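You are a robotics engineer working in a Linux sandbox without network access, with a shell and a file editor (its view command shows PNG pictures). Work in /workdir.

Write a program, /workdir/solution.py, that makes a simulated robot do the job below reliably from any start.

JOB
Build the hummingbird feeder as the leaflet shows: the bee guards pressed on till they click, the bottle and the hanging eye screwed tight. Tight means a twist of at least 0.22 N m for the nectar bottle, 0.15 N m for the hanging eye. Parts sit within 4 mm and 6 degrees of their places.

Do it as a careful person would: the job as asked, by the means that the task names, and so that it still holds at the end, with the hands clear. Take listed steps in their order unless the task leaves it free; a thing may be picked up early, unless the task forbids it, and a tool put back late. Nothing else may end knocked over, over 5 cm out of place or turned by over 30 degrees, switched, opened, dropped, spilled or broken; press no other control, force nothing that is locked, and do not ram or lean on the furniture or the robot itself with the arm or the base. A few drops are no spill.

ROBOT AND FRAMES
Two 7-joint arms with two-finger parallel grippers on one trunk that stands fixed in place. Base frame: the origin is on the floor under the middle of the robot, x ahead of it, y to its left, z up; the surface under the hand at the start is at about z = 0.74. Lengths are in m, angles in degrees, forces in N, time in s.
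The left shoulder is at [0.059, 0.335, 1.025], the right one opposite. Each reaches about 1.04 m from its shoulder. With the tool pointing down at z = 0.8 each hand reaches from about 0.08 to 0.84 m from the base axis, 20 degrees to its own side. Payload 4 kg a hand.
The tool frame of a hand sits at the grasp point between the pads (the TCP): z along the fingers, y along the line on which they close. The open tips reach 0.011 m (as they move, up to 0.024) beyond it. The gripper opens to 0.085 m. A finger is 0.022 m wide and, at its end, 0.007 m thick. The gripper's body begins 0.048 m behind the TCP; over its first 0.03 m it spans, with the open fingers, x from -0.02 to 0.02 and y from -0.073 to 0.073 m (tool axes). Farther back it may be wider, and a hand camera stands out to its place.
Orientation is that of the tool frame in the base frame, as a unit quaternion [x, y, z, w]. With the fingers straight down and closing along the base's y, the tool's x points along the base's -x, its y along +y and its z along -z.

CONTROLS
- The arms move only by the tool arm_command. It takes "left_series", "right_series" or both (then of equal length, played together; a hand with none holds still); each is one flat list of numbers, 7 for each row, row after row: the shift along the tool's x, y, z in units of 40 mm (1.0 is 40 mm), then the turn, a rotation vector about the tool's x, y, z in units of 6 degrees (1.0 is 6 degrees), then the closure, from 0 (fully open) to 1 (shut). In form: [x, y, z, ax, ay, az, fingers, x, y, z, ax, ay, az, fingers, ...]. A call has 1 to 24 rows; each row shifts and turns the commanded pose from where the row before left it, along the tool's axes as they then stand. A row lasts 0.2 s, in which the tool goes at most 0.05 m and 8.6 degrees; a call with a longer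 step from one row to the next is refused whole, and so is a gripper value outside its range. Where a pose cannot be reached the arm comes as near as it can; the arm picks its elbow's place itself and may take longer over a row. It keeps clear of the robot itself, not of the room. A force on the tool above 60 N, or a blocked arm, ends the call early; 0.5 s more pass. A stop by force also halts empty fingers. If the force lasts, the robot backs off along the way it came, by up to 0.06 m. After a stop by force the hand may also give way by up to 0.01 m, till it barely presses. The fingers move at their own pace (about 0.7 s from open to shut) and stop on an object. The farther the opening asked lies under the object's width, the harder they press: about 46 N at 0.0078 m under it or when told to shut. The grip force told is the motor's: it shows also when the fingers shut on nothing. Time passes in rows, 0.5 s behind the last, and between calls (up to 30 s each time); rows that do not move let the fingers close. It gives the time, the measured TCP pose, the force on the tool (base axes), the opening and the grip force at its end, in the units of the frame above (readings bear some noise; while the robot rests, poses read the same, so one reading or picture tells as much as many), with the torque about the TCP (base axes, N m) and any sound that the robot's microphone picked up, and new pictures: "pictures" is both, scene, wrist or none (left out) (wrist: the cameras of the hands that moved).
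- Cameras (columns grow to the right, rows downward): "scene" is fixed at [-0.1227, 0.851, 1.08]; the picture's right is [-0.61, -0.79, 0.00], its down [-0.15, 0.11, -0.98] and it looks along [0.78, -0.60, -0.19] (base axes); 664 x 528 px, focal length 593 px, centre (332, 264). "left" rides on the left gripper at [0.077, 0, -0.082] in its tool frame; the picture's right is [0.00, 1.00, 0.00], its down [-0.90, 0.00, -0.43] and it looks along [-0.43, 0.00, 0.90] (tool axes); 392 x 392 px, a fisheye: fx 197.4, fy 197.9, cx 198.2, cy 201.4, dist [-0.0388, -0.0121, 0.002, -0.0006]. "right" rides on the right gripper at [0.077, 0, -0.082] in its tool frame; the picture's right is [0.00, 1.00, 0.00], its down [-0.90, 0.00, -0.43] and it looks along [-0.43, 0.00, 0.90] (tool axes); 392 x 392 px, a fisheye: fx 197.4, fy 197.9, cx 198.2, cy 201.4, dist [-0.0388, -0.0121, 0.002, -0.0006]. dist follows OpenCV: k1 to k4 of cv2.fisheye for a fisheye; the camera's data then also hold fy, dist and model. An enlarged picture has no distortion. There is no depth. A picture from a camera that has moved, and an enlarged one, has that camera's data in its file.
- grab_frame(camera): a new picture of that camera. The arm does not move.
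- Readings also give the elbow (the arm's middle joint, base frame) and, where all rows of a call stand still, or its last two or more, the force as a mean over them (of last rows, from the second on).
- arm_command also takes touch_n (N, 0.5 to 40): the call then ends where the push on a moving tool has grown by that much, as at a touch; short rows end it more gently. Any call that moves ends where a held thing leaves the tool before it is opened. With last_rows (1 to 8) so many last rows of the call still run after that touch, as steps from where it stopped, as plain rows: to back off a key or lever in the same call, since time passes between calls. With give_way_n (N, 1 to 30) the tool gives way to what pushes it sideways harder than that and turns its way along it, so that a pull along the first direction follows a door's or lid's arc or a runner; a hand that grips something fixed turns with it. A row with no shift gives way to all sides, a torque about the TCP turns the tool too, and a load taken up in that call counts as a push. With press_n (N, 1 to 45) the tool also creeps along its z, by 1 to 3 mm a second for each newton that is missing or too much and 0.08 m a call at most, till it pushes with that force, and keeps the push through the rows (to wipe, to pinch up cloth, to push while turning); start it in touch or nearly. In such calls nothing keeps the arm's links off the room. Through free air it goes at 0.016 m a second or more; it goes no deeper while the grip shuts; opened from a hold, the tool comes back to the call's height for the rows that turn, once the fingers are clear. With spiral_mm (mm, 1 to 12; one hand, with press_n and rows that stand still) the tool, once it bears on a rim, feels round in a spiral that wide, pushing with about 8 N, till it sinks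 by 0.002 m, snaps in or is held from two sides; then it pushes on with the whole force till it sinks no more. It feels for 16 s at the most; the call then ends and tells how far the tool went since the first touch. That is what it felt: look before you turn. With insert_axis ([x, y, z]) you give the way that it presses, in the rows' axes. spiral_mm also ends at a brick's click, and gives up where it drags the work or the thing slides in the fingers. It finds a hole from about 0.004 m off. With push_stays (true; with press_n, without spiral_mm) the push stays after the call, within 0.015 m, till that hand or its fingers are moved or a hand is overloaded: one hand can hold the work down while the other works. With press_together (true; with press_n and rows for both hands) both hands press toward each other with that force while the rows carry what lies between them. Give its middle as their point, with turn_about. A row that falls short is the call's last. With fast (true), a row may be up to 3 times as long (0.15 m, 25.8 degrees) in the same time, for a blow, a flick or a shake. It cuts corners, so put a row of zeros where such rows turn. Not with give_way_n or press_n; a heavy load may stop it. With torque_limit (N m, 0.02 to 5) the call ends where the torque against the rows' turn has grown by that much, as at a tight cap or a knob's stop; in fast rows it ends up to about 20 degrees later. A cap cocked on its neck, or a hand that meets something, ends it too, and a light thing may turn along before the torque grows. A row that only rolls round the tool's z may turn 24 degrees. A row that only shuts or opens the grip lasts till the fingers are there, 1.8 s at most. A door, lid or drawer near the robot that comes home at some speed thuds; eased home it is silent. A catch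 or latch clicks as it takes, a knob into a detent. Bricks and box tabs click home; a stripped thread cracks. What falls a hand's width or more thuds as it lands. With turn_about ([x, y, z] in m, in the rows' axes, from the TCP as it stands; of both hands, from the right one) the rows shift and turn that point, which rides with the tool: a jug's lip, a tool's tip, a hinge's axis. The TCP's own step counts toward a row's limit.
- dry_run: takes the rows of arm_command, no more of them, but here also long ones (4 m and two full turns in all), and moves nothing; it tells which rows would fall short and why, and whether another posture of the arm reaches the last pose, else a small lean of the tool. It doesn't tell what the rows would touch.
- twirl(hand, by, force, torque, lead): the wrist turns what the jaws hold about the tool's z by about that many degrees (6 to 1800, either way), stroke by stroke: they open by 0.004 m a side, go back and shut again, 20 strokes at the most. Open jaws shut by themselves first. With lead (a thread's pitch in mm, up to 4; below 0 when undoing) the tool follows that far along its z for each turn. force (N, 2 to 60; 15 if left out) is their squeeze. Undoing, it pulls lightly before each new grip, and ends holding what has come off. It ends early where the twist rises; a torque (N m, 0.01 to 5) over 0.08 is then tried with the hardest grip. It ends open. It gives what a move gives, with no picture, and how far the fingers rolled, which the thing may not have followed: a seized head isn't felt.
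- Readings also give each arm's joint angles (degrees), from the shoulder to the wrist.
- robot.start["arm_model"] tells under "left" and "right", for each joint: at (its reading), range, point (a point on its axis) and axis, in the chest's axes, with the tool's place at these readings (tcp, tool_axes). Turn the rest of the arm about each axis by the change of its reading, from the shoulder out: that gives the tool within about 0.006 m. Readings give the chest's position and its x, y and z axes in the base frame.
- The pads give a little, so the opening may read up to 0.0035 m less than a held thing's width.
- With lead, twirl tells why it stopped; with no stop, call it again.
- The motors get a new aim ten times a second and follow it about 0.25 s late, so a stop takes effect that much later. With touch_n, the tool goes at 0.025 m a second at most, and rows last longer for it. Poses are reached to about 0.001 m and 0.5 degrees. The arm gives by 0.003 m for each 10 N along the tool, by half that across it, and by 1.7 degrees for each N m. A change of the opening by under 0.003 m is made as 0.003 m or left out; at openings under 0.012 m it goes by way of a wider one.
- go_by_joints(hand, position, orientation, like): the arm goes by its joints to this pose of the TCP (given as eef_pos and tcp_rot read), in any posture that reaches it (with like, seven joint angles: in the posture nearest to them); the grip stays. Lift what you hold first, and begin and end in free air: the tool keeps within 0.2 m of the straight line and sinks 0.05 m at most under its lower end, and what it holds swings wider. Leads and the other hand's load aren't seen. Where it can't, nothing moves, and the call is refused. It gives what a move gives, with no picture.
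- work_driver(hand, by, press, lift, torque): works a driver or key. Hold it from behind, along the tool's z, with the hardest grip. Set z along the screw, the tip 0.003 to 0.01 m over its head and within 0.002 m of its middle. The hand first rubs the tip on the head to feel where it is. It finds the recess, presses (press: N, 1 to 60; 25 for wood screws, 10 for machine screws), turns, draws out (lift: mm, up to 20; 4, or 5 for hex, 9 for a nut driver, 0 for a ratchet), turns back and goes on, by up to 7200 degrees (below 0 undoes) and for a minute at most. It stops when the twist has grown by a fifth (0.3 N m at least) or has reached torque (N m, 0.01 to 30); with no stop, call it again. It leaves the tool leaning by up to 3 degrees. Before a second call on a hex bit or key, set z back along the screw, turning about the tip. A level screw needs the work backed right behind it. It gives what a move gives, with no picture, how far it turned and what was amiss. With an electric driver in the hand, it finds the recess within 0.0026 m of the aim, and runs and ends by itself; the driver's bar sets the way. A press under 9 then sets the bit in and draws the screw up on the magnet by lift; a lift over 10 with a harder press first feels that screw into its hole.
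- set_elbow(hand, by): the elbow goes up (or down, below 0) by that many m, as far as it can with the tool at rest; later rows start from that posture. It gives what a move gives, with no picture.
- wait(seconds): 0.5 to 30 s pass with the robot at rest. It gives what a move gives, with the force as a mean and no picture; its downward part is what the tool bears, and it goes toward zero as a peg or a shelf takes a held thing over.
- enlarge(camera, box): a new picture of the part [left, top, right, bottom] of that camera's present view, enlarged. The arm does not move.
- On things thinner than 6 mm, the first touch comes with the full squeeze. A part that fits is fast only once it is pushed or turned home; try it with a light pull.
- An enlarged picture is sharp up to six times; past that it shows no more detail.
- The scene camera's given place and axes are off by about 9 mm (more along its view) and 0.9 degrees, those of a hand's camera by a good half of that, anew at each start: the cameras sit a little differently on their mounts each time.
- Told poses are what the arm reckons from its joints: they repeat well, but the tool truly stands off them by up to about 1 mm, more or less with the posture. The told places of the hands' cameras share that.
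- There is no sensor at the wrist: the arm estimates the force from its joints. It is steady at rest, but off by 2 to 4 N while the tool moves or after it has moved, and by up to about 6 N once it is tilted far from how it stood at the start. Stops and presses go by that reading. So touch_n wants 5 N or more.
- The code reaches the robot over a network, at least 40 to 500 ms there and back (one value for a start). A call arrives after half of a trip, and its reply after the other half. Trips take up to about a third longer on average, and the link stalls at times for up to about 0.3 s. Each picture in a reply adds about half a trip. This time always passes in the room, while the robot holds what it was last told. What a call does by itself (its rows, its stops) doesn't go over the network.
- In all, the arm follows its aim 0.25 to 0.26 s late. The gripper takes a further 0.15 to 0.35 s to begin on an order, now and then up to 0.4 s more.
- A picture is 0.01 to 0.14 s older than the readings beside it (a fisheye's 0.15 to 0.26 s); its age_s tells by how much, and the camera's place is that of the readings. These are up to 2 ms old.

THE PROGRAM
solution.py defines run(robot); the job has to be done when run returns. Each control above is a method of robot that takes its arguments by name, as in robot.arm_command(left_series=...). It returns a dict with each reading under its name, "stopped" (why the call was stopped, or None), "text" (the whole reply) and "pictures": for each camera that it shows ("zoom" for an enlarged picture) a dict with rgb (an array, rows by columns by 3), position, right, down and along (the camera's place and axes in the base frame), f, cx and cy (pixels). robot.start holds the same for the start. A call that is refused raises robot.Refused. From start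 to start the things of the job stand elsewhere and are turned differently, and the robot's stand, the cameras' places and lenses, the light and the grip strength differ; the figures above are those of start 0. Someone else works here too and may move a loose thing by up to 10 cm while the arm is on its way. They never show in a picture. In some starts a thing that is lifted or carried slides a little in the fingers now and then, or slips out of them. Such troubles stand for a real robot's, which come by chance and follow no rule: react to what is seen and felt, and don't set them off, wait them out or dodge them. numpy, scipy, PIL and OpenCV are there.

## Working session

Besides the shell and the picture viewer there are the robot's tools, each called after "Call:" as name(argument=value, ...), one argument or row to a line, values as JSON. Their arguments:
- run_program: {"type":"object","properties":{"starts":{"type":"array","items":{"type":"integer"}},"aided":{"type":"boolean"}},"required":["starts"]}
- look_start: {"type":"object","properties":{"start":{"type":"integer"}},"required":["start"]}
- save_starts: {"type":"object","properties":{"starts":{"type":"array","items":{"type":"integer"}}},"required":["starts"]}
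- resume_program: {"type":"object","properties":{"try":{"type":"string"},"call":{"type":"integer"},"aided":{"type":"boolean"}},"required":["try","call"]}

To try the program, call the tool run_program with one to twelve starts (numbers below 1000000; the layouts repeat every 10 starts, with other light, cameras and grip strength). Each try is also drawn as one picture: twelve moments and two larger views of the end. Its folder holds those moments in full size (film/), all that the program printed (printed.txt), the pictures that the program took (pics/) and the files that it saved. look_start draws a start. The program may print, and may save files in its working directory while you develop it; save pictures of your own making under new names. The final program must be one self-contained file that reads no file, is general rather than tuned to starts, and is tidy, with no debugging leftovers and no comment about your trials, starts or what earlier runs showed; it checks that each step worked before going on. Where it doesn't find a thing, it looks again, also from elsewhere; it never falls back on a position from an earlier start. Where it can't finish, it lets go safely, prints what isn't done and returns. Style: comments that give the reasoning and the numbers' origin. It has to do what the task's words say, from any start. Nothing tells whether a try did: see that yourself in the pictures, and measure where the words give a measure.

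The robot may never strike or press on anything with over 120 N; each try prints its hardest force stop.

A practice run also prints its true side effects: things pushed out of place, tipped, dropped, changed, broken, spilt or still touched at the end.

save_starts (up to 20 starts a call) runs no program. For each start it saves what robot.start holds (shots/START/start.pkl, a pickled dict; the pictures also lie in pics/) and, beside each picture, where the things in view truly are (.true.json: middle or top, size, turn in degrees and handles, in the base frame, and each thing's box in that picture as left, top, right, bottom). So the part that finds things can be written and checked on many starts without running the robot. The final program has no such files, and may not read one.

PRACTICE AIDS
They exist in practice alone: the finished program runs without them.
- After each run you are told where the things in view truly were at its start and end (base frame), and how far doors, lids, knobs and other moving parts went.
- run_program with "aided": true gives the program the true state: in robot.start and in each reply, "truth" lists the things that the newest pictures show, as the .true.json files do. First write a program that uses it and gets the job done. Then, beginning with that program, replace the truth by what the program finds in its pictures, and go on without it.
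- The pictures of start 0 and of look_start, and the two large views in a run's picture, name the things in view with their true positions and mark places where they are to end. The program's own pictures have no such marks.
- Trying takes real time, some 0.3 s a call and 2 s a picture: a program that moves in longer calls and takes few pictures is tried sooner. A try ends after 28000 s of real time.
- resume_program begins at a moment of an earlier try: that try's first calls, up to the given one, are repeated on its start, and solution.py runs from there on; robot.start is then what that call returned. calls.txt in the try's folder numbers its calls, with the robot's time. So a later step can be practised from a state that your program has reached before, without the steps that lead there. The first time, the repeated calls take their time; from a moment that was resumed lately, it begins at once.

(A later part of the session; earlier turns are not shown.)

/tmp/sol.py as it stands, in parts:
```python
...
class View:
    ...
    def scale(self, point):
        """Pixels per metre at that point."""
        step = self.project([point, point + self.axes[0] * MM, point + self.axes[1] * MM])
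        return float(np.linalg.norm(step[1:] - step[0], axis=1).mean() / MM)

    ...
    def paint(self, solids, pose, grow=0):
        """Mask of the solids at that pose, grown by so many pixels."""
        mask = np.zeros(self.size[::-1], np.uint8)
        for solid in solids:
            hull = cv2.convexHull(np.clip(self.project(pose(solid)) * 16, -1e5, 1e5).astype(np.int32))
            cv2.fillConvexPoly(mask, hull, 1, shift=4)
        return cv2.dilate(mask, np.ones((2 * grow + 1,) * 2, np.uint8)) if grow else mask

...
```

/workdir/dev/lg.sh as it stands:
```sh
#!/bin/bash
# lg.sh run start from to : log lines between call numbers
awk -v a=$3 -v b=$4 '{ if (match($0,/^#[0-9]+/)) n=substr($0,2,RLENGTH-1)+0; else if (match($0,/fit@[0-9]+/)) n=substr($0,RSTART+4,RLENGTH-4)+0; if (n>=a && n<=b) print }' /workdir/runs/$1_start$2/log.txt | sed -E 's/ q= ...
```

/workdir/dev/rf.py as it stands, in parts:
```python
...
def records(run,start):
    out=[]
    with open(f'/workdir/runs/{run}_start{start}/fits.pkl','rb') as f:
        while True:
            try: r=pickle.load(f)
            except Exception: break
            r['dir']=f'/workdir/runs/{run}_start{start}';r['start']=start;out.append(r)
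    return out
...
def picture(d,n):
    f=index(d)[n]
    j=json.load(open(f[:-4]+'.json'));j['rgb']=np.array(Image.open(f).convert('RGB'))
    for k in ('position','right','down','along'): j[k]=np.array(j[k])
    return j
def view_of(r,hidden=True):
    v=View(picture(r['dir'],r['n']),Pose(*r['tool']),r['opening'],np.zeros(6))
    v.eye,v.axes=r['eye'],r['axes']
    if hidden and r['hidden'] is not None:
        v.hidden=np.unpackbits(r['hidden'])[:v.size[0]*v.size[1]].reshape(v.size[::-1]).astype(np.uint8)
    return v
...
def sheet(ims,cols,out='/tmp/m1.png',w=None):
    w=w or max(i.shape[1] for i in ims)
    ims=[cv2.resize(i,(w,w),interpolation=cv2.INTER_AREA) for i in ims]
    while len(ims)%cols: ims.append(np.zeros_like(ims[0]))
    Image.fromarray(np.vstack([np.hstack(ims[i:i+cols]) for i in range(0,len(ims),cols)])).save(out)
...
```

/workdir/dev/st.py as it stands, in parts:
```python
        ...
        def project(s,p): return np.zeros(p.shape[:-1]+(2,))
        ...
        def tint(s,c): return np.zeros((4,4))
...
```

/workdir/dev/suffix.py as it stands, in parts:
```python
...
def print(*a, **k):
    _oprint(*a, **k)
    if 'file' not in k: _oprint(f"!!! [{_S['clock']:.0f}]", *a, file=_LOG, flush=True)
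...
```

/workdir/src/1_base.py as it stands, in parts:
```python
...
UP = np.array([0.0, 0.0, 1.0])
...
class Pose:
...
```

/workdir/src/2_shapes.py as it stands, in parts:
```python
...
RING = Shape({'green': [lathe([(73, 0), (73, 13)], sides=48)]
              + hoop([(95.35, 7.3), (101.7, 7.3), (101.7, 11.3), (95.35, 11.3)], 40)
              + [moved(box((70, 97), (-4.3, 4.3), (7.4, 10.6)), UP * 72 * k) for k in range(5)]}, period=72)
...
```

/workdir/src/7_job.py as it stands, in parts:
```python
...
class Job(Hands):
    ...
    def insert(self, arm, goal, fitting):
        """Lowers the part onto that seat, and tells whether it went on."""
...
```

View /tmp/m1.png

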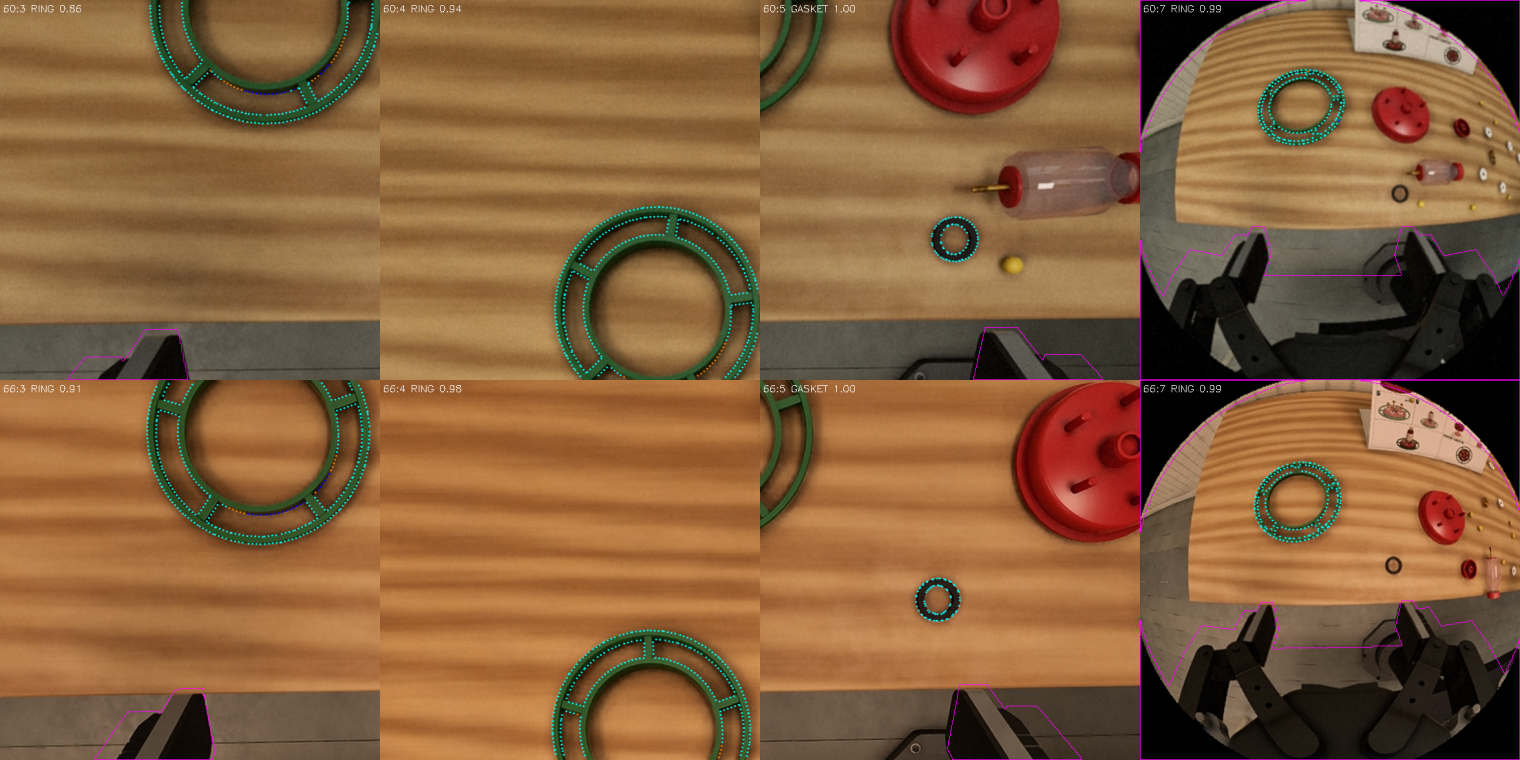

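```bash
cd /workdir; export OMP_NUM_THREADS=1 OPENBLAS_NUM_THREADS=1; cat > /tmp/a.py <<'E'
import sys; sys.path.insert(0,'/workdir/dev')
from rf import *
for s in (60,66,61,58,59,62):
    R=[r for r in records('013',s) if r['shape']=='RING' and 'recognise' in r['chain'] and r['support']>0.8][:8]
    out=[]
    for r in R:
        v=view_of(r); p=Pose(*r['pose'])
        out.append((r['n'],round(float(np.mean(v.tint('green')[v.paint(RING.solids['green'],p)>0]>0.35)),2)))
    print(s,out)
E
python3 /tmp/a.py; awk '/^#[0-9]+/{n=$1} /^!!!/{print n,$0}' runs/013_start62/log.txt; cat runs/013_start62/printed.txt | head -20
```

```text
60 [(7, 0.39), (35, 0.39), (3, 0.36), (4, 0.39), (7, 0.4), (35, 0.39), (69, 0.37), (72, 0.29)]
66 [(3, 0.29), (4, 0.33), (7, 0.27), (35, 0.24), (69, 0.24), (72, 0.28), (73, 0.33), (76, 0.26)]
61 [(68, 0.37), (69, 0.42), (72, 0.43), (117, 0.4)]
58 [(3, 0.29), (5, 0.28), (7, 0.45), (32, 0.39), (3, 0.29), (5, 0.28), (31, 0.31), (32, 0.39)]
59 [(4, 0.3), (3, 0.29), (4, 0.31), (7, 0.45)]
62 [(7, 0.45), (3, 0.41), (7, 0.47), (65, 0.43)]
#377 !!! [539] nectar bottle: stopped in row 5 (left hand): the held thing left the tool; the commanded pose is now the measured one
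#442 !!! [606] nectar bottle: no nectar bottle is to be seen
#510 !!! [672] nectar bottle: no nectar bottle is to be seen
#578 !!! [739] nectar bottle: no nectar bottle is to be seen
#646 !!! [807] nectar bottle: no nectar bottle is to be seen
#714 !!! [874] nectar bottle: no nectar bottle is to be seen
#782 !!! [944] nectar bottle: no nectar bottle is to be seen
#850 !!! [1012] nectar bottle: no nectar bottle is to be seen
#918 !!! [1080] nectar bottle: no nectar bottle is to be seen
#931 !!! [1093] Not done: nectar bottle, ant moat, hanging eye
nectar bottle: stopped in row 5 (left hand): the held thing left the tool; the commanded pose is now the measured one
nectar bottle: no nectar bottle is to be seen
nectar bottle: no nectar bottle is to be seen
nectar bottle: no nectar bottle is to be seen
nectar bottle: no nectar bottle is to be seen
nectar bottle: no nectar bottle is to be seen
nectar bottle: no nectar bottle is to be seen
nectar bottle: no nectar bottle is to be seen
nectar bottle: no nectar bottle is to be seen
Not done: nectar bottle, ant moat, hanging eye
```

```bash
cd /workdir; export OMP_NUM_THREADS=1 OPENBLAS_NUM_THREADS=1; grep -n "=== fit_bottle" runs/013_start62/log.txt | head -2; dev/lg.sh 013 62 350 384 230; ls runs/013_start62/film
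```

```text
372:=== fit_bottle after call 368 at 525 s
389:=== fit_bottle after call 385 at 548 s
#350 [503] insert>glide l n=2 p=698.4,221.5,825.1 yaw=-12 tilt=28.5 F=-1.5,-0.6,0.6 Tz=0.10 w=15.6 gf=37  
#351 [505] insert>feel l n=7 p=698.7,220.3,821.6 yaw=-12 tilt=28.4 F=0.3,-0.7,0.3 Tz=-0.06 w=15.6 gf=37 TOUCH 
#352 [507] insert>feel l n=6 p=699.0,220.3,822.0 yaw=-12 tilt=28.5 F=-0.3,-0.7,0.8 Tz=-0.02 w=15.6 gf=36 TOUCH 
#353 [508] glide l n=2 p=698.6,220.7,831.4 yaw=-12 tilt=28.5 F=0.0,0.4,-0.6 Tz=-0.07 w=15.6 gf=37  
#355 [510] line_up>GO l n=4 p=676.5,226.3,833.4 yaw=-13 tilt=27.9 F=-0.7,-0.1,-1.8 Tz=-0.01 w=15.6 gf=37  
   fit@356 locate RING s=0.99 n=283 c=699.1,266.7,754.5 lean=0 yaw=-11.7 moved=0.6,-0.1,0.0 fish TRUE d=0.1,0.7,-0.5 z=0.755 tilt=0 dyaw=0
   fit@357 line_up GUARD s=0.70 n=236 c=682.4,225.6,811.2 lean=0 yaw=-12.8 moved=0.6,0.3,0.0 TRUE d=0.4,0.6,0.2 z=0.811 tilt=1 dyaw=-30
   fit@358 line_up POST s=0.99 n=82 c=704.1,219.5,793.4 lean=0 yaw=-12.3 moved=-0.0,-0.9,0.0
#359 [513] insert>glide l n=4 p=697.1,220.7,828.5 yaw=-12 tilt=28.3 F=-1.0,-0.2,0.0 Tz=0.08 w=15.6 gf=37  
#360 [514] insert>glide l n=2 p=697.5,220.7,826.9 yaw=-12 tilt=28.3 F=-2.2,0.5,0.1 Tz=-0.10 w=15.6 gf=37  
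#361 [515] insert>glide l n=2 p=696.6,220.3,824.9 yaw=-12 tilt=28.3 F=-1.1,0.2,0.1 Tz=-0.14 w=15.6 gf=37  
#362 [518] insert>feel l n=7 p=696.5,220.5,815.7 yaw=-12 tilt=28.3 F=-2.4,-0.2,0.1 Tz=0.00 w=15.6 gf=36 TOUCH 
#363 [519] press>push l n=1 p=698.1,220.2,815.4 yaw=-12 tilt=28.9 F=-6.0,0.9,12.7 Tz=-0.01 w=15.6 gf=37  
#364 [520] press>push l n=1 p=697.7,220.3,814.1 yaw=-12 tilt=29.3 F=-5.6,0.6,16.3 Tz=0.00 w=15.6 gf=36  ['heard: snap']
#365 [521] press>relax l n=1 p=697.8,220.3,814.2 yaw=-12 tilt=29.3 F=-3.2,0.5,2.5 Tz=0.03 w=15.6 gf=37  
#366 [522] let_go>relax l n=1 p=697.8,220.3,814.2 yaw=-12 tilt=29.3 F=-2.9,0.4,2.2 Tz=0.04 w=15.6 gf=37  
#367 [524] let_go>grip l n=1 p=697.7,220.3,813.3 yaw=-12 tilt=29.3 F=-1.6,0.0,-0.7 Tz=0.05 w=24.4 gf=0  
#368 [525] let_go>glide l n=2 p=698.6,220.6,854.1 yaw=-12 tilt=29.3 F=-1.8,0.0,0.0 Tz=-0.01 w=24.4 gf=0  
=== fit_bottle after call 368 at 525 s
   plan l nectar bottle at 595,425,812 style=(0, 0, 0) side=-80 cost=0.86 -> seat 700,266,776
#370 [529] take>GO l n=12 p=593.7,424.5,910.3 yaw=-80 tilt=-0.3 F=-0.4,-1.7,-0.7 Tz=-0.10 w=78.0 gf=0  
   fit@372 identify BOTTLE s=0.21 n=279 c=601.4,444.8,769.0 lean=90 yaw=-88.7 moved=79.6,76.2,0.0 TRUE d=6.4,19.8,-43.0 z=0.812 tilt=0 dyaw=9
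   fit@372 identify CAP s=0.94 n=56 c=595.3,425.1,855.0 lean=0 yaw=0.0 moved=-0.6,0.6,0.0 TRUE d=0.3,0.1,43.0 z=0.812 tilt=0 dyaw=26
   plan l nectar bottle at 595,425,812 style=(0, 0, 1) side=-75 cost=0.46 -> seat 700,266,776
#373 [532] take>close>GO l n=2 p=595.5,424.6,908.7 yaw=-75 tilt=0.0 F=-0.5,-2.3,-0.8 Tz=-0.04 w=78.0 gf=0  
#374 [535] take>close>feel l n=13 p=595.8,425.1,849.1 yaw=-75 tilt=0.0 F=-0.6,0.6,-0.5 Tz=0.06 w=78.0 gf=0  
#375 [537] take>close>grip l n=1 p=595.6,425.1,849.1 yaw=-75 tilt=0.0 F=-0.2,0.1,-1.1 Tz=-0.02 w=57.6 gf=37  
#377 [539] line_up>GO l n=24 p=604.9,408.1,911.8 yaw=-60 tilt=0.1 F=-0.9,-1.3,-0.8 Tz=0.00 w=43.6 gf=2  ['stopped in row 5 (left hand): the held thing left the tool; the commanded pose is now the measured one']
!!! [539] nectar bottle: stopped in row 5 (left hand): the held thing left the tool; the commanded pose is now the measured one
#378 [540] recover>free>let_go>relax l n=1 p=604.8,407.8,911.7 yaw=-60 tilt=0.1 F=-0.9,-1.1,-0.5 Tz=0.03 w=0.0 gf=30  ['heard: thud, thud']
#379 [542] recover>free>let_go>grip l n=1 p=604.8,407.8,911.7 yaw=-60 tilt=0.1 F=-1.0,-1.1,-0.5 Tz=0.02 w=77.6 gf=0  ['heard: thud']
#380 [543] recover>free>let_go>glide l n=2 p=604.8,408.3,952.5 yaw=-60 tilt=0.1 F=-0.3,-0.4,0.9 Tz=-0.11 w=77.6 gf=0  
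#382 [548] recover>overlook>GO l n=17 p=628.7,433.7,931.5 yaw=48 tilt=5.0 F=0.0,-1.4,1.1 Tz=-0.09 w=77.6 gf=0  
   fit@383 locate RING s=0.88 n=197 c=699.1,265.7,754.5 lean=0 yaw=-12.3 moved=0.0,-1.0,0.0 fish TRUE d=0.1,0.7,-0.5 z=0.755 tilt=0 dyaw=-0
   PARTS 15 moa(730,-223) eye(637,-257/105)
=== fit_bottle after call 385 at 548 s
00_0s.png
01_43s.png
02_83s.png
03_137s.png
04_197s.png
05_273s.png
06_374s.png
07_515s.png
08_673s.png
09_832s.png
10_972s.png
11_1094s.png
```

View /workdir/runs/013_start62/film.png

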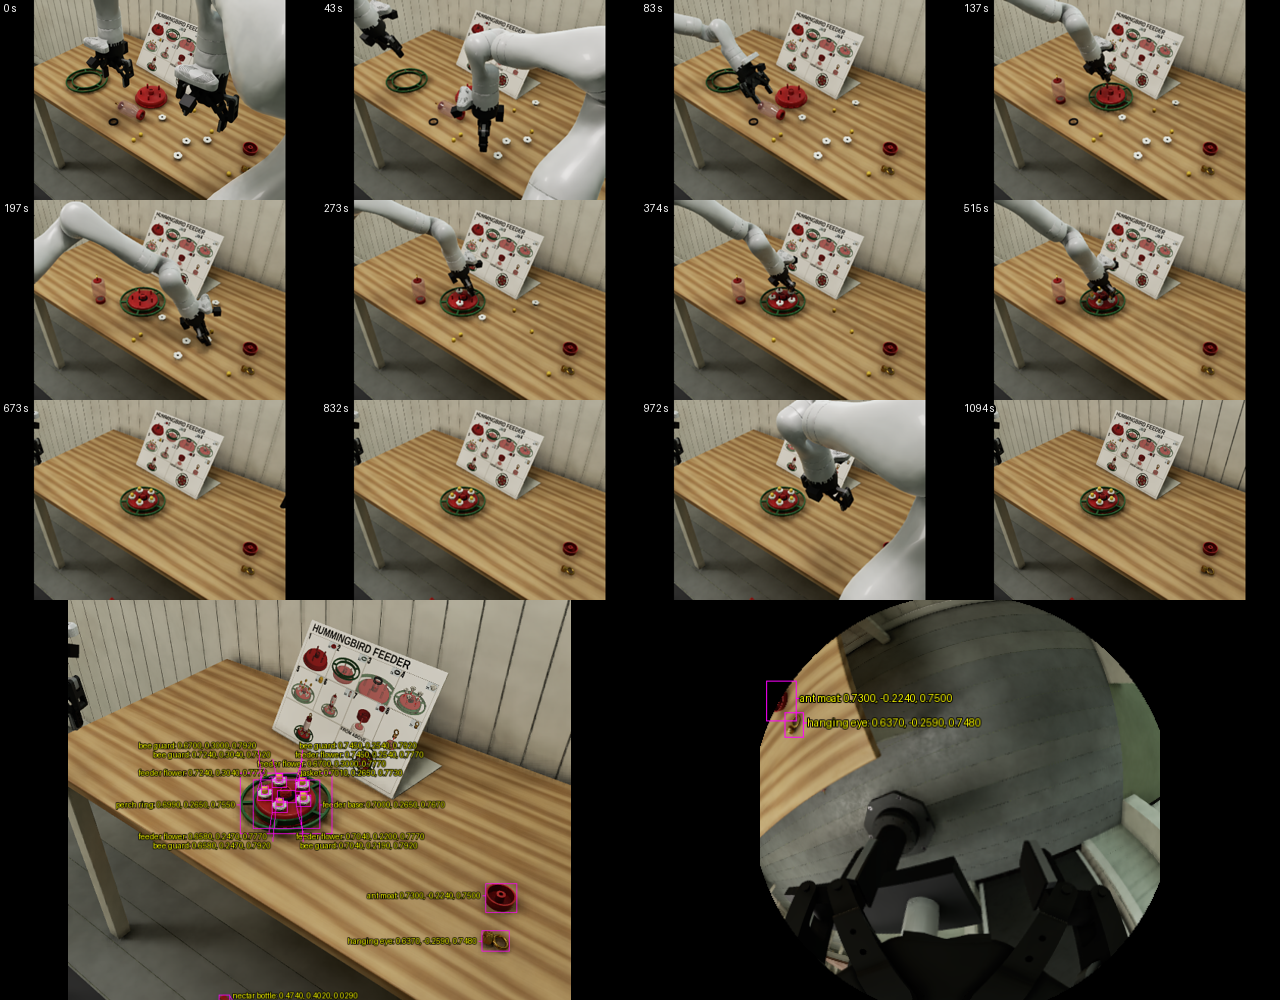

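```bash
cd /workdir; export OMP_NUM_THREADS=1 OPENBLAS_NUM_THREADS=1; awk '/^#[0-9]+/{n=$1} /^!!!/{print n,$0}' runs/013_start63/log.txt; grep -n "=== " runs/013_start63/log.txt | head -4;  awk '/=== fit_gasket/{c++} c==1' runs/013_start63/log.txt | sed -E 's/ q=[-0-9,]+//; s/fit_[a-z]+>//; s/step>//; s/put_on>//; s/fetch>//; s/>travel>go>glide/>GO/; s/ T=[-0-9.]+,[-0-9.]+,/ Tz=/' | cut -c1-200 | tail -42
```

```text
#161 !!! [257] gasket: it does not sit right
#170 !!! [267] gasket: the gasket is not where it was seen
#255 !!! [400] gasket: it cannot be brought to the feeder
#343 !!! [553] gasket: it cannot be brought to the feeder
#428 !!! [689] gasket: it cannot be brought to the feeder
#523 !!! [845] gasket: it cannot be brought to the feeder
#612 !!! [993] gasket: it cannot be brought to the feeder
#699 !!! [1136] gasket: it cannot be brought to the feeder
#783 !!! [1263] gasket: it cannot be brought to the feeder
#791 !!! [1279] Not done: gasket, flower, bee guard, nectar bottle, ant moat, hanging eye
60:=== fit_ring after call 49 at 72 s
112:=== fit_gasket after call 103 at 166 s
169:=== fit_gasket after call 168 at 262 s
178:=== fit_gasket after call 178 at 272 s
#121 [197] take>GO r n=9 p=598.2,-27.2,828.0 yaw=135 tilt=32.0 F=1.7,0.6,0.0 Tz=0.14 w=49.6 gf=0  
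   fit@123 identify GASKET s=1.00 n=293 c=594.9,-24.1,743.0 lean=0 yaw=0.0 moved=0.0,-0.1,0.0 TRUE d=-1.1,-0.1,0.0 z=0.743 tilt=0 dyaw=11
   plan r gasket at 595,-24,743 style=(32, 0, 1) side=135 cost=2.51 -> table 625,5,740
#124 [202] take>close>feel r n=13 p=598.3,-27.1,768.9 yaw=135 tilt=32.0 F=0.8,-0.4,0.7 Tz=0.11 w=49.6 gf=0  
#125 [204] take>close>grip r n=1 p=598.7,-27.3,769.3 yaw=135 tilt=31.9 F=0.6,0.0,2.8 Tz=0.04 w=20.4 gf=18  
#127 [207] set_down>GO r n=9 p=627.5,0.7,784.4 yaw=120 tilt=31.8 F=2.7,1.6,0.1 Tz=0.21 w=20.4 gf=18  
#128 [209] set_down>feel r n=5 p=627.8,1.5,769.3 yaw=120 tilt=31.8 F=1.4,1.1,4.3 Tz=0.37 w=20.4 gf=18  
#129 [210] set_down>let_go>relax r n=1 p=627.8,1.5,769.4 yaw=120 tilt=31.8 F=2.7,1.9,0.2 Tz=0.36 w=20.4 gf=18  
#130 [212] set_down>let_go>grip r n=1 p=627.7,1.4,770.1 yaw=120 tilt=31.8 F=2.1,0.8,-0.4 Tz=0.17 w=49.6 gf=0  
#131 [213] set_down>let_go>glide r n=2 p=627.8,1.2,810.6 yaw=120 tilt=31.7 F=0.1,0.6,-0.4 Tz=0.04 w=49.6 gf=0  
   plan l gasket at 625,5,743 style=(0, 0, 0) side=-45 cost=1.00 -> seat 691,225,770
#133 [219] take>travel>park>go>glide r n=23 p=400.3,-560.0,1001.1 yaw=-20 tilt=-0.2 F=2.2,0.7,0.0 Tz=-0.11 w=49.6 gf=0  
#135 [224] take>GO l n=18 p=633.9,14.3,824.6 yaw=-45 tilt=0.0 F=1.2,-1.0,2.6 Tz=0.07 w=19.9 gf=0  
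   fit@137 identify GASKET s=0.99 n=306 c=625.5,5.6,743.0 lean=0 yaw=0.0 moved=-0.9,0.2,0.0 TRUE d=0.5,0.6,0.0 z=0.743 tilt=0 dyaw=26
   plan l gasket at 626,6,743 style=(0, 0, 0) side=-30 cost=1.20 -> seat 691,225,770
#139 [227] take>GO l n=5 p=632.6,18.1,826.3 yaw=-30 tilt=-0.2 F=0.2,0.7,2.8 Tz=0.15 w=19.9 gf=0  
   fit@141 identify GASKET s=1.00 n=311 c=625.4,5.5,743.0 lean=0 yaw=0.0 moved=-0.1,-0.1,0.0 TRUE d=0.4,0.5,0.0 z=0.743 tilt=0 dyaw=26
   plan l gasket at 625,6,743 style=(0, 0, 0) side=-30 cost=0.80 -> seat 691,225,770
#142 [232] take>close>feel l n=13 p=633.1,17.4,764.5 yaw=-30 tilt=-0.2 F=1.4,0.0,2.5 Tz=0.17 w=19.9 gf=0  
#143 [233] take>close>grip l n=1 p=633.0,17.3,764.7 yaw=-30 tilt=-0.2 F=1.3,0.6,1.8 Tz=0.17 w=10.3 gf=22  
#145 [238] line_up>GO l n=16 p=663.5,208.0,828.3 yaw=57 tilt=-0.0 F=0.9,-1.2,2.8 Tz=0.21 w=10.3 gf=28  
   fit@146 locate RING s=0.98 n=410 c=689.8,224.6,754.5 lean=0 yaw=-147.0 moved=-0.3,0.2,0.0 fish TRUE d=-0.2,0.6,-0.5 z=0.755 tilt=0 dyaw=0
   fit@147 line_up GASKET s=0.83 n=226 c=675.5,200.7,806.6 lean=0 yaw=87.7 moved=0.7,0.6,0.0 TRUE d=0.5,0.7,0.6 z=0.806 tilt=0 dyaw=27
   fit@148 line_up NECK s=0.94 n=231 c=691.2,225.0,790.0 lean=0 yaw=-2.6 moved=0.6,-0.6,0.0 TRUE d=0.2,1.0,23.0 z=0.767 tilt=0 dyaw=0
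#149 [241] insert>glide l n=4 p=679.2,231.9,819.1 yaw=57 tilt=-0.4 F=-0.3,-1.0,1.2 Tz=0.17 w=10.3 gf=28  
#150 [242] insert>glide l n=2 p=680.0,233.3,817.5 yaw=57 tilt=-0.4 F=-0.3,-1.0,1.3 Tz=0.16 w=10.3 gf=28  
#151 [243] insert>glide l n=2 p=679.2,232.0,816.8 yaw=57 tilt=-0.4 F=0.1,-0.7,1.3 Tz=0.13 w=10.3 gf=28  
#152 [245] insert>feel l n=2 p=679.0,232.3,814.7 yaw=57 tilt=-0.4 F=0.4,-0.4,2.2 Tz=0.18 w=10.3 gf=29 TOUCH 
#153 [246] let_go>relax l n=1 p=679.0,232.3,814.7 yaw=57 tilt=-0.4 F=0.5,-0.2,2.1 Tz=0.18 w=10.3 gf=28  
#154 [247] let_go>grip l n=1 p=678.6,232.5,814.7 yaw=57 tilt=-0.4 F=0.4,0.0,2.1 Tz=0.16 w=22.3 gf=0  
#155 [248] let_go>glide l n=2 p=678.7,232.4,854.8 yaw=57 tilt=-0.3 F=0.8,-1.4,1.1 Tz=0.11 w=22.3 gf=0  
   fit@156 locate RING s=0.96 n=460 c=690.0,224.3,754.5 lean=0 yaw=-146.9 moved=0.2,-0.3,0.0 TRUE d=-0.0,0.3,-0.5 z=0.755 tilt=0 dyaw=0
#158 [253] touch_down>GO l n=12 p=690.7,224.9,823.9 yaw=-10 tilt=-0.4 F=0.5,-1.0,1.7 Tz=0.14 w=32.4 gf=0  
#159 [254] touch_down>grip l n=1 p=690.7,224.9,824.3 yaw=-10 tilt=-0.4 F=0.4,-1.0,1.8 Tz=0.15 w=32.4 gf=0  
#160 [256] touch_down>feel l n=6 p=690.8,224.9,794.6 yaw=-10 tilt=-0.0 F=-0.4,0.0,2.0 Tz=0.19 w=32.4 gf=0  
#161 [257] glide l n=3 p=691.1,225.1,845.8 yaw=-10 tilt=0.1 F=0.0,0.2,1.3 Tz=0.00 w=32.4 gf=0  
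   fit@162 locate RING s=0.98 n=458 c=690.5,226.8,754.5 lean=0 yaw=-146.7 moved=0.5,2.5,0.0 TRUE d=0.5,0.8,-0.5 z=0.755 tilt=0 dyaw=0
   fit@163 check GASKET s=0.10 n=334 c=693.9,228.7,773.0 lean=0 yaw=87.6 moved=2.5,1.0,0.0 TRUE d=6.9,23.7,-11.0 z=0.784 tilt=39 dyaw=17
!!! [257] gasket: it does not sit right
#165 [262] recover>overlook>GO l n=9 p=662.2,208.7,931.4 yaw=30 tilt=25.1 F=1.8,1.2,1.6 Tz=0.22 w=32.4 gf=0  
   fit@166 locate RING s=0.99 n=571 c=691.3,226.5,754.5 lean=0 yaw=-146.8 moved=0.8,-0.2,0.0 TRUE d=1.3,0.5,-0.5 z=0.755 tilt=0 dyaw=0
   PARTS 16 gua(476,327) flo(563,269) gas(691,228^) moa(563,91) gua(732,-155) eye(674,-125/105) gua(531,-105) flo(741,-105) flo(637,101) bot(535,5) gua(604,-186) flo(796,-204) gua(600,-254) flo(518,-2
```

```bash
cd /workdir; export OMP_NUM_THREADS=1 OPENBLAS_NUM_THREADS=1; python3 dev/rf.py 013 4 390 63:147 63:148 63:156 63:162 63:163 63:166 63:167 63:168;  dev/lg.sh 013 63 166 200 170
```

```text
   fit@166 locate RING s=0.99 n=571 c=691.3,226.5,754.5 lean=0 yaw=-146.8 moved=0.8,-0.2,0.0 TRUE d=1.3,0.5,-0.5 z=0.755 tilt=0 dyaw=0
   PARTS 16 gua(476,327) flo(563,269) gas(691,228^) moa(563,91) gua(732,-155) eye(674,-125/105) gua(531,-105) flo(741,-105) flo(637,101) bot(535,5) gua(604,-186) flo(796,
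=== fit_gasket after call 168 at 262 s
   plan l gasket at 691,228,773 style=(32, 0, 0) side=-2 cost=1.43 -> table 595,485,740
#170 [267] take>GO l n=7 p=687.1,228.4,857.6 yaw=-3 tilt=31.6 F=1.6,-0.6,3.0 Tz=0.10 w=49.6 gf=0  
   fit@171 locate RING s=0.99 n=393 c=691.3,226.1,754.5 lean=0 yaw=-146.7 moved=0.0,-0.4,0.0 TRUE d=1.3,0.1,-0.5 z=0.755 tilt=0 dyaw=0
   fit@173 identify GASKET s=0.09 n=299 c=689.2,226.6,773.0 lean=0 yaw=0.0 moved=-2.1,-1.1,0.0 TRUE d=2.2,21.6,-11.0 z=0.784 tilt=39 dyaw=1
!!! [267] gasket: the gasket is not where it was seen
#175 [272] recover>overlook>GO l n=10 p=666.0,253.5,932.9 yaw=-50 tilt=25.2 F=1.3,0.3,0.8 Tz=0.12 w=49.6 gf=0  
   fit@176 locate RING s=0.99 n=617 c=690.9,226.4,754.5 lean=0 yaw=-146.7 moved=-0.4,0.3,0.0 TRUE d=0.9,0.4,-0.5 z=0.755 tilt=0 dyaw=0
   PARTS 16 gua(476,327) flo(563,269) moa(563,91) gua(732,-155) eye(674,-125/105) gua(531,-105) flo(741,-105) flo(637,101) bot(535,5) gua(604,-186) flo(796,-204) gua(600,
=== fit_gasket after call 178 at 272 s
   plan l nectar bottle at 535,5,812 style=(0, 0, 1) side=45 cost=1.32 -> table 595,485,740
#180 [279] relocate>take>GO l n=16 p=535.4,4.8,909.1 yaw=45 tilt=0.1 F=1.7,-0.3,1.3 Tz=0.10 w=77.5 gf=0  
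   fit@182 identify BOTTLE s=0.23 n=289 c=522.3,-10.9,769.0 lean=90 yaw=46.5 moved=22.9,-54.6,0.0 TRUE d=-13.7,-16.9,-43.0 z=0.812 tilt=0 dyaw=-20
   fit@182 identify CAP s=0.90 n=58 c=537.0,6.6,855.0 lean=0 yaw=0.0 moved=2.1,1.3,0.0 TRUE d=1.0,0.6,43.0 z=0.812 tilt=0 dyaw=6
   plan l nectar bottle at 537,7,812 style=(0, 0, 1) side=45 cost=0.99 -> table 595,485,740
#183 [284] relocate>take>close>feel l n=13 p=537.1,6.3,849.2 yaw=45 tilt=-0.0 F=-0.1,1.5,1.8 Tz=0.26 w=77.5 gf=0  
#184 [286] relocate>take>close>grip l n=1 p=537.0,6.3,849.4 yaw=45 tilt=-0.0 F=0.1,1.7,1.6 Tz=0.27 w=58.0 gf=36  
#186 [291] relocate>set_down>GO l n=16 p=594.7,485.7,860.7 yaw=-20 tilt=0.2 F=0.2,1.1,1.2 Tz=0.30 w=58.0 gf=35  
#187 [293] relocate>set_down>feel l n=4 p=594.6,484.8,849.3 yaw=-20 tilt=0.2 F=1.2,0.4,3.2 Tz=0.10 w=57.6 gf=35 TOUCH 
#188 [294] relocate>set_down>let_go>relax l n=1 p=594.6,484.7,849.3 yaw=-20 tilt=0.2 F=1.2,0.5,3.0 Tz=0.09 w=57.6 gf=35  
#189 [295] relocate>set_down>let_go>grip l n=1 p=593.9,483.8,849.5 yaw=-20 tilt=0.2 F=1.4,0.2,2.8 Tz=0.17 w=77.5 gf=0  
#190 [296] relocate>set_down>let_go>glide l n=2 p=594.4,484.0,889.6 yaw=-20 tilt=0.2 F=1.4,0.9,0.9 Tz=0.19 w=77.5 gf=0  
   plan r ant moat at 563,91,750 style=(28, 0, 0) side=30 cost=1.18 -> table 595,-25,740
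#192 [300] relocate>take>travel>park>go>glide l n=8 p=400.6,560.7,999.8 yaw=20 tilt=0.1 F=0.3,0.0,-0.1 Tz=0.13 w=77.5 gf=0  
#194 [306] relocate>take>GO r n=19 p=556.4,88.0,827.0 yaw=30 tilt=27.9 F=2.4,0.0,-1.8 Tz=0.22 w=69.6 gf=0  
   fit@196 identify MOAT s=0.89 n=434 c=561.6,89.2,750.0 lean=0 yaw=0.0 moved=-1.5,-1.8,0.0 TRUE d=-0.4,-0.8,0.0 z=0.75 tilt=0 dyaw=-6
   plan r ant moat at 562,89,750 style=(28, 0, 0) side=30 cost=0.67 -> table 595,-25,740
#197 [311] relocate>take>close>feel r n=13 p=555.6,86.4,768.7 yaw=30 tilt=27.9 F=2.3,0.1,-1.4 Tz=0.20 w=69.6 gf=0  
#198 [312] relocate>take>close>grip r n=1 p=555.6,86.2,768.8 yaw=30 tilt=27.9 F=2.3,0.1,-1.4 Tz=0.20 w=52.4 gf=17  
#200 [315] relocate>set_down>GO r n=9 p=588.3,-24.9,784.8 yaw=0 tilt=28.1 F=1.7,-0.3,-1.3 Tz=0.10 w=52.4 gf=17  
```

View /tmp/m1.png

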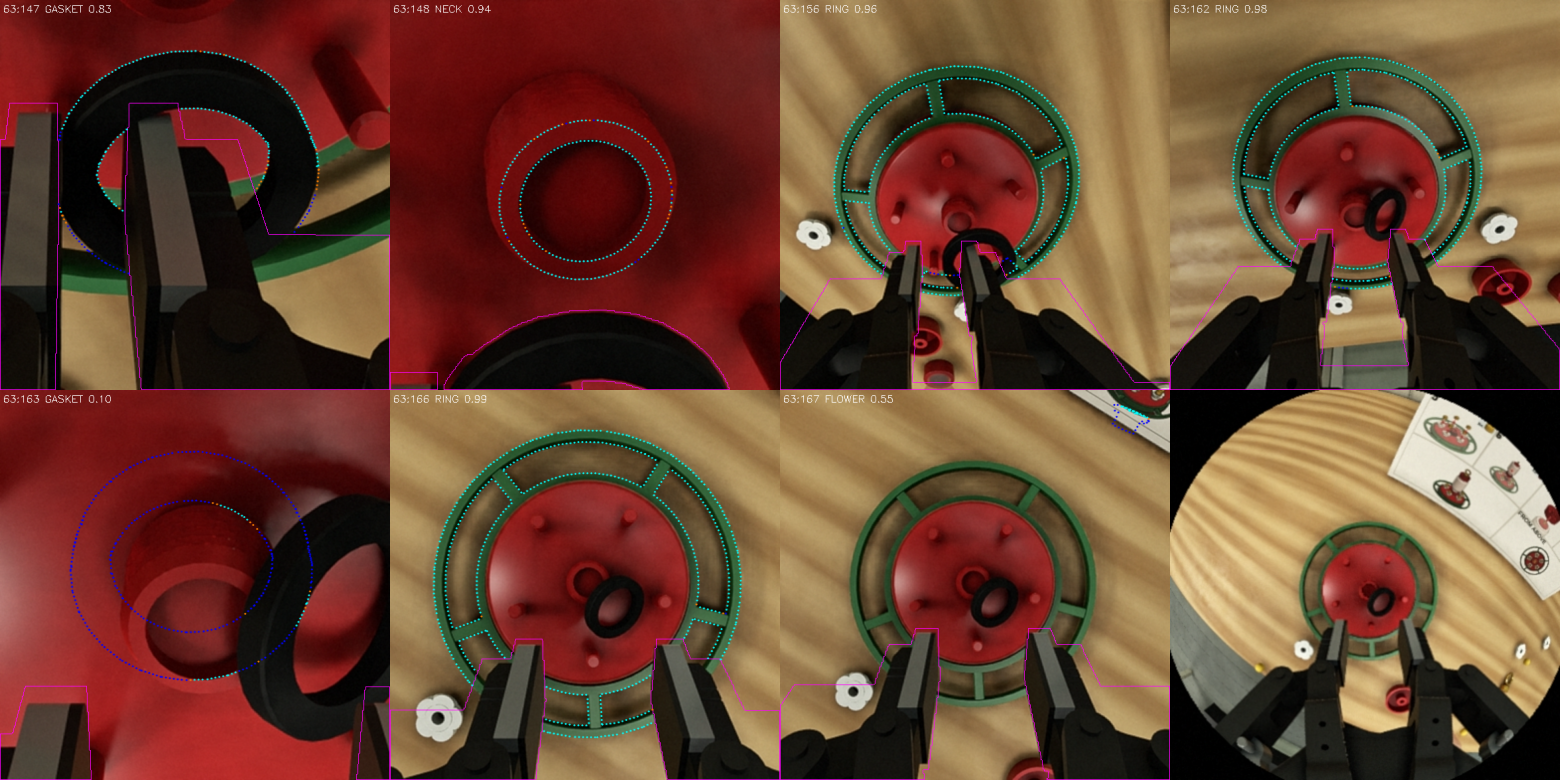

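```bash
cd /workdir; ls bak runs | tr '\n' ' '; echo; for r in $(ls -d runs/0*_start* | sed 's/_start.*//' | sort -u); do f=$(ls -d ${r}_start*/solution.py 2>/dev/null | head -1); [ -n "$f" ] && echo "$r: $(grep -A2 -E "^GASKET_KIND|gasket.*Grip" $f | grep -E 'Grip|Fitting' | head -2 | tr '\n' ' ' | sed 's/  */ /g' | cut -c1-230)"; done; grep -h "^!!!.*gasket" runs/*/log.txt | sed -E 's/\[[0-9]+\]//' | sort | uniq -c | sort -rn | head
```

```text
bak: sol_012.py sol_013.py src_012 src_013 src_a  runs: 002_start6 003_start0 004_start2 004_start3 004_start7 004_start8 005_start0 005_start1 005_start7 005_start9 006_start0 006_start10 006_start20 007_start0 007_start10 007_start20 007_start30 008_start0 008_start10 008_start20 008_start30 009_start0 009_start10 009_start20 009_start30 010_start0 010_start10 010_start20 010_start30 011_start40 011_start41 011_start42 011_start43 011_start44 011_start45 011_start46 011_start47 011_start48 011_start49 012_start50 012_start51 012_start52 012_start53 012_start54 012_start55 012_start56 012_start57 013_start58 013_start59 013_start60 013_start61 013_start62 013_start63 013_start64 013_start65 013_start66 013_start67 013_start68 013_start69 
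runs/002: 
runs/003: 
runs/004: 
runs/005: 
runs/006: 
runs/007: 
runs/008: 
runs/009: 
runs/010: 
runs/011: 
runs/012: GASKET_KIND = Kind('gasket', GASKET, 'black', 1, (0,), Fitting(NECK, 50, 56, 30, 64, 30, 18), Grip(6, 4.8, 10.5, 20, 4.5, 13.9, tilts=(0, 10))) 
runs/013: GASKET_KIND = Kind('gasket', GASKET, 'black', 1, (0,), Fitting(NECK, 50, 56, 30, 64, 30, 23), Grip(6, 4.8, 10.5, 20, 4.5, 13.9, tilts=(0,)), carry=Grip(6, 3.3, 39.8, 50, 17, tilts=(0,), give=23)) 
      8 !!!  gasket: the fingers missed the gasket
      7 !!!  gasket: it cannot be brought to the feeder
      2 !!!  gasket: the gasket is not where it was seen
      2 !!!  Not done: perch ring, gasket, flower, bee guard, nectar bottle, ant moat, hanging eye
      1 !!!  gasket: stopped in row 3 (left hand): the held thing left the tool; the commanded pose is now the measured one
      1 !!!  gasket: it does not sit right
      1 !!!  Not done: gasket, flower, bee guard, nectar bottle, ant moat, hanging eye
```

```bash
cd /workdir; for f in runs/01[0-3]_start*/log.txt; do n=$(awk '/fit_gasket>let_go>glide/{print substr($1,2); exit}' $f); echo "$f $n $(grep -m1 'fit_gasket>let_go>grip' $f | sed -E 's/.* p=([^ ]+).* w=([^ ]+).*/\1 w=\2/') $(grep -m1 'fit_gasket>touch_down>feel' $f | sed -E 's/.* p=([^ ]+).*/\1/') $(grep -m1 'check GASKET' $f | sed -E 's/.* s=([^ ]+).*TRUE/\1/')"; done | cut -c6-150
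```

```text
010_start0/log.txt    
010_start10/log.txt    
010_start20/log.txt    
010_start30/log.txt    
011_start40/log.txt    
011_start41/log.txt    
011_start42/log.txt    
011_start43/log.txt    
011_start44/log.txt    
011_start45/log.txt    
011_start46/log.txt    
011_start47/log.txt    
011_start48/log.txt    
011_start49/log.txt    
012_start50/log.txt 130 690.0,273.1,815.8 w=17.6 696.4,260.9,799.2 0.59 d=-0.6,0.1,0.0 z=0.773 tilt=0 dyaw=6
012_start51/log.txt 139 630.0,255.1,815.4 w=18.1 626.3,237.3,799.0 0.60 d=0.6,0.8,0.0 z=0.773 tilt=0 dyaw=28
012_start52/log.txt 178 683.1,265.7,812.9 w=18.0 696.7,261.9,797.8 0.53 d=-0.8,0.9,0.0 z=0.773 tilt=0 dyaw=-27
012_start53/log.txt 171 689.1,211.6,814.3 w=18.4 692.4,226.6,811.6 0.64 d=0.3,0.2,-0.0 z=0.773 tilt=0 dyaw=25
012_start54/log.txt 140 688.8,262.1,814.6 w=17.5 694.0,250.1,799.6 0.60 d=0.1,-0.0,0.0 z=0.773 tilt=0 dyaw=-17
012_start55/log.txt 137 670.8,281.7,815.6 w=18.0 685.7,282.9,813.7 0.61 d=0.9,-0.9,0.0 z=0.773 tilt=0 dyaw=-19
012_start56/log.txt 110 657.0,136.4,813.9 w=18.0 670.0,134.0,799.0 0.57 d=0.3,0.6,0.0 z=0.773 tilt=0 dyaw=-8
012_start57/log.txt 198 663.8,164.2,813.8 w=18.3 679.8,162.0,799.3 0.58 d=-0.4,0.0,0.0 z=0.773 tilt=0 dyaw=26
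013_start58/log.txt 100 673.1,194.8,813.5 w=23.2 684.7,187.5,798.4 0.59 d=-0.9,0.1,0.0 z=0.773 tilt=0 dyaw=-4
013_start59/log.txt 102 676.1,198.9,814.2 w=22.4 690.5,198.2,799.0 0.49 d=-0.4,-1.1,0.0 z=0.773 tilt=0 dyaw=-24
013_start60/log.txt    
013_start61/log.txt 154 631.6,249.5,814.3 w=23.3 626.0,237.2,799.3 0.64 d=-0.5,-0.5,0.0 z=0.773 tilt=0 dyaw=15
013_start62/log.txt 113 684.0,268.7,813.9 w=22.4 696.6,263.5,798.9 0.57 d=-0.0,0.3,0.0 z=0.773 tilt=0 dyaw=-33
013_start63/log.txt 155 678.6,232.5,814.7 w=22.3 690.8,224.9,794.6 0.10 d=6.9,23.7,-11.0 z=0.784 tilt=39 dyaw=17
013_start64/log.txt 122 682.4,257.5,814.7 w=22.8 694.5,249.9,799.7 0.61 d=-0.6,0.1,0.0 z=0.773 tilt=0 dyaw=-13
013_start65/log.txt 89 686.3,296.3,814.2 w=23.2 685.8,281.1,813.1 0.64 d=-0.2,0.3,0.0 z=0.773 tilt=0 dyaw=-23
013_start66/log.txt    
013_start67/log.txt 140 663.3,163.3,814.2 w=23.0 677.0,162.4,799.1 0.58 d=0.0,0.1,0.0 z=0.773 tilt=0 dyaw=-5
013_start68/log.txt 163 672.4,199.2,814.4 w=22.8 684.1,192.1,799.3 0.54 d=0.1,0.6,0.0 z=0.773 tilt=0 dyaw=-4
013_start69/log.txt 103 676.6,200.9,814.1 w=22.4 696.1,199.2,799.1 0.66 d=0.4,0.1,0.0 z=0.773 tilt=0 dyaw=-23
```

```bash
cd /workdir; export OMP_NUM_THREADS=1 OPENBLAS_NUM_THREADS=1; cat > /tmp/a.py <<'E'
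import sys; sys.path.insert(0,'/workdir/dev')
from rf import *
L=[('012',50,130),('012',51,139),('012',52,178),('012',53,171),('012',54,140),('012',55,137),('012',56,110),('012',57,198),('013',58,100),('013',59,102),('013',61,154),('013',62,113),('013',63,155),('013',64,122),('013',65,89),('013',67,140),('013',68,163),('013',69,103)]
ims=[]
for run,s,n in L:
    r=[r for r in records(run,s) if r['n']==n+1][0]
    v=view_of(r); c=v.project(Pose(*r['pose']).p+UP*0.04); h=int(0.045*v.scale(Pose(*r['pose']).p+UP*0.04))
    im=cv2.getRectSubPix(v.picture['rgb'],(2*h,2*h),(float(c[0]),float(c[1])))
    im=cv2.resize(im,(250,250),interpolation=cv2.INTER_CUBIC); im=np.clip(im*1.6,0,255).astype(np.uint8)
    cv2.putText(im,f'{s}',(4,18),0,0.6,(255,255,255),1); ims.append(im)
sheet(ims,6,w=250)
E
python3 /tmp/a.py; grep -n -i "gasket" bak/src_a/*.py | cut -c1-220 | head -12; grep -h "fit_gasket.*close>grip" runs/011_start4*/log.txt | sed -E 's/.* w=/w=/' | cut -c1-20 | head -20
```

```text
bak/src_a/2_shapes.py:77:GASKET = Shape({'black': hoop([(13.8, 0), (19.9, 0), (19.9, 6), (13.8, 6)])})
bak/src_a/4_room.py:31:GASKET_KIND = Kind('gasket', GASKET, 'black', 1, (0,), Grip(4.5, 3.3, 11.6, 20, 8, 13.9, tilts=(0, 10, 20)))
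bak/src_a/4_room.py:40:KINDS = [BOTTLE_KIND, BASE_KIND, RING_KIND, MOAT_KIND, EYE_KIND, GUARD_KIND, FLOWER_KIND, GASKET_KIND]
```

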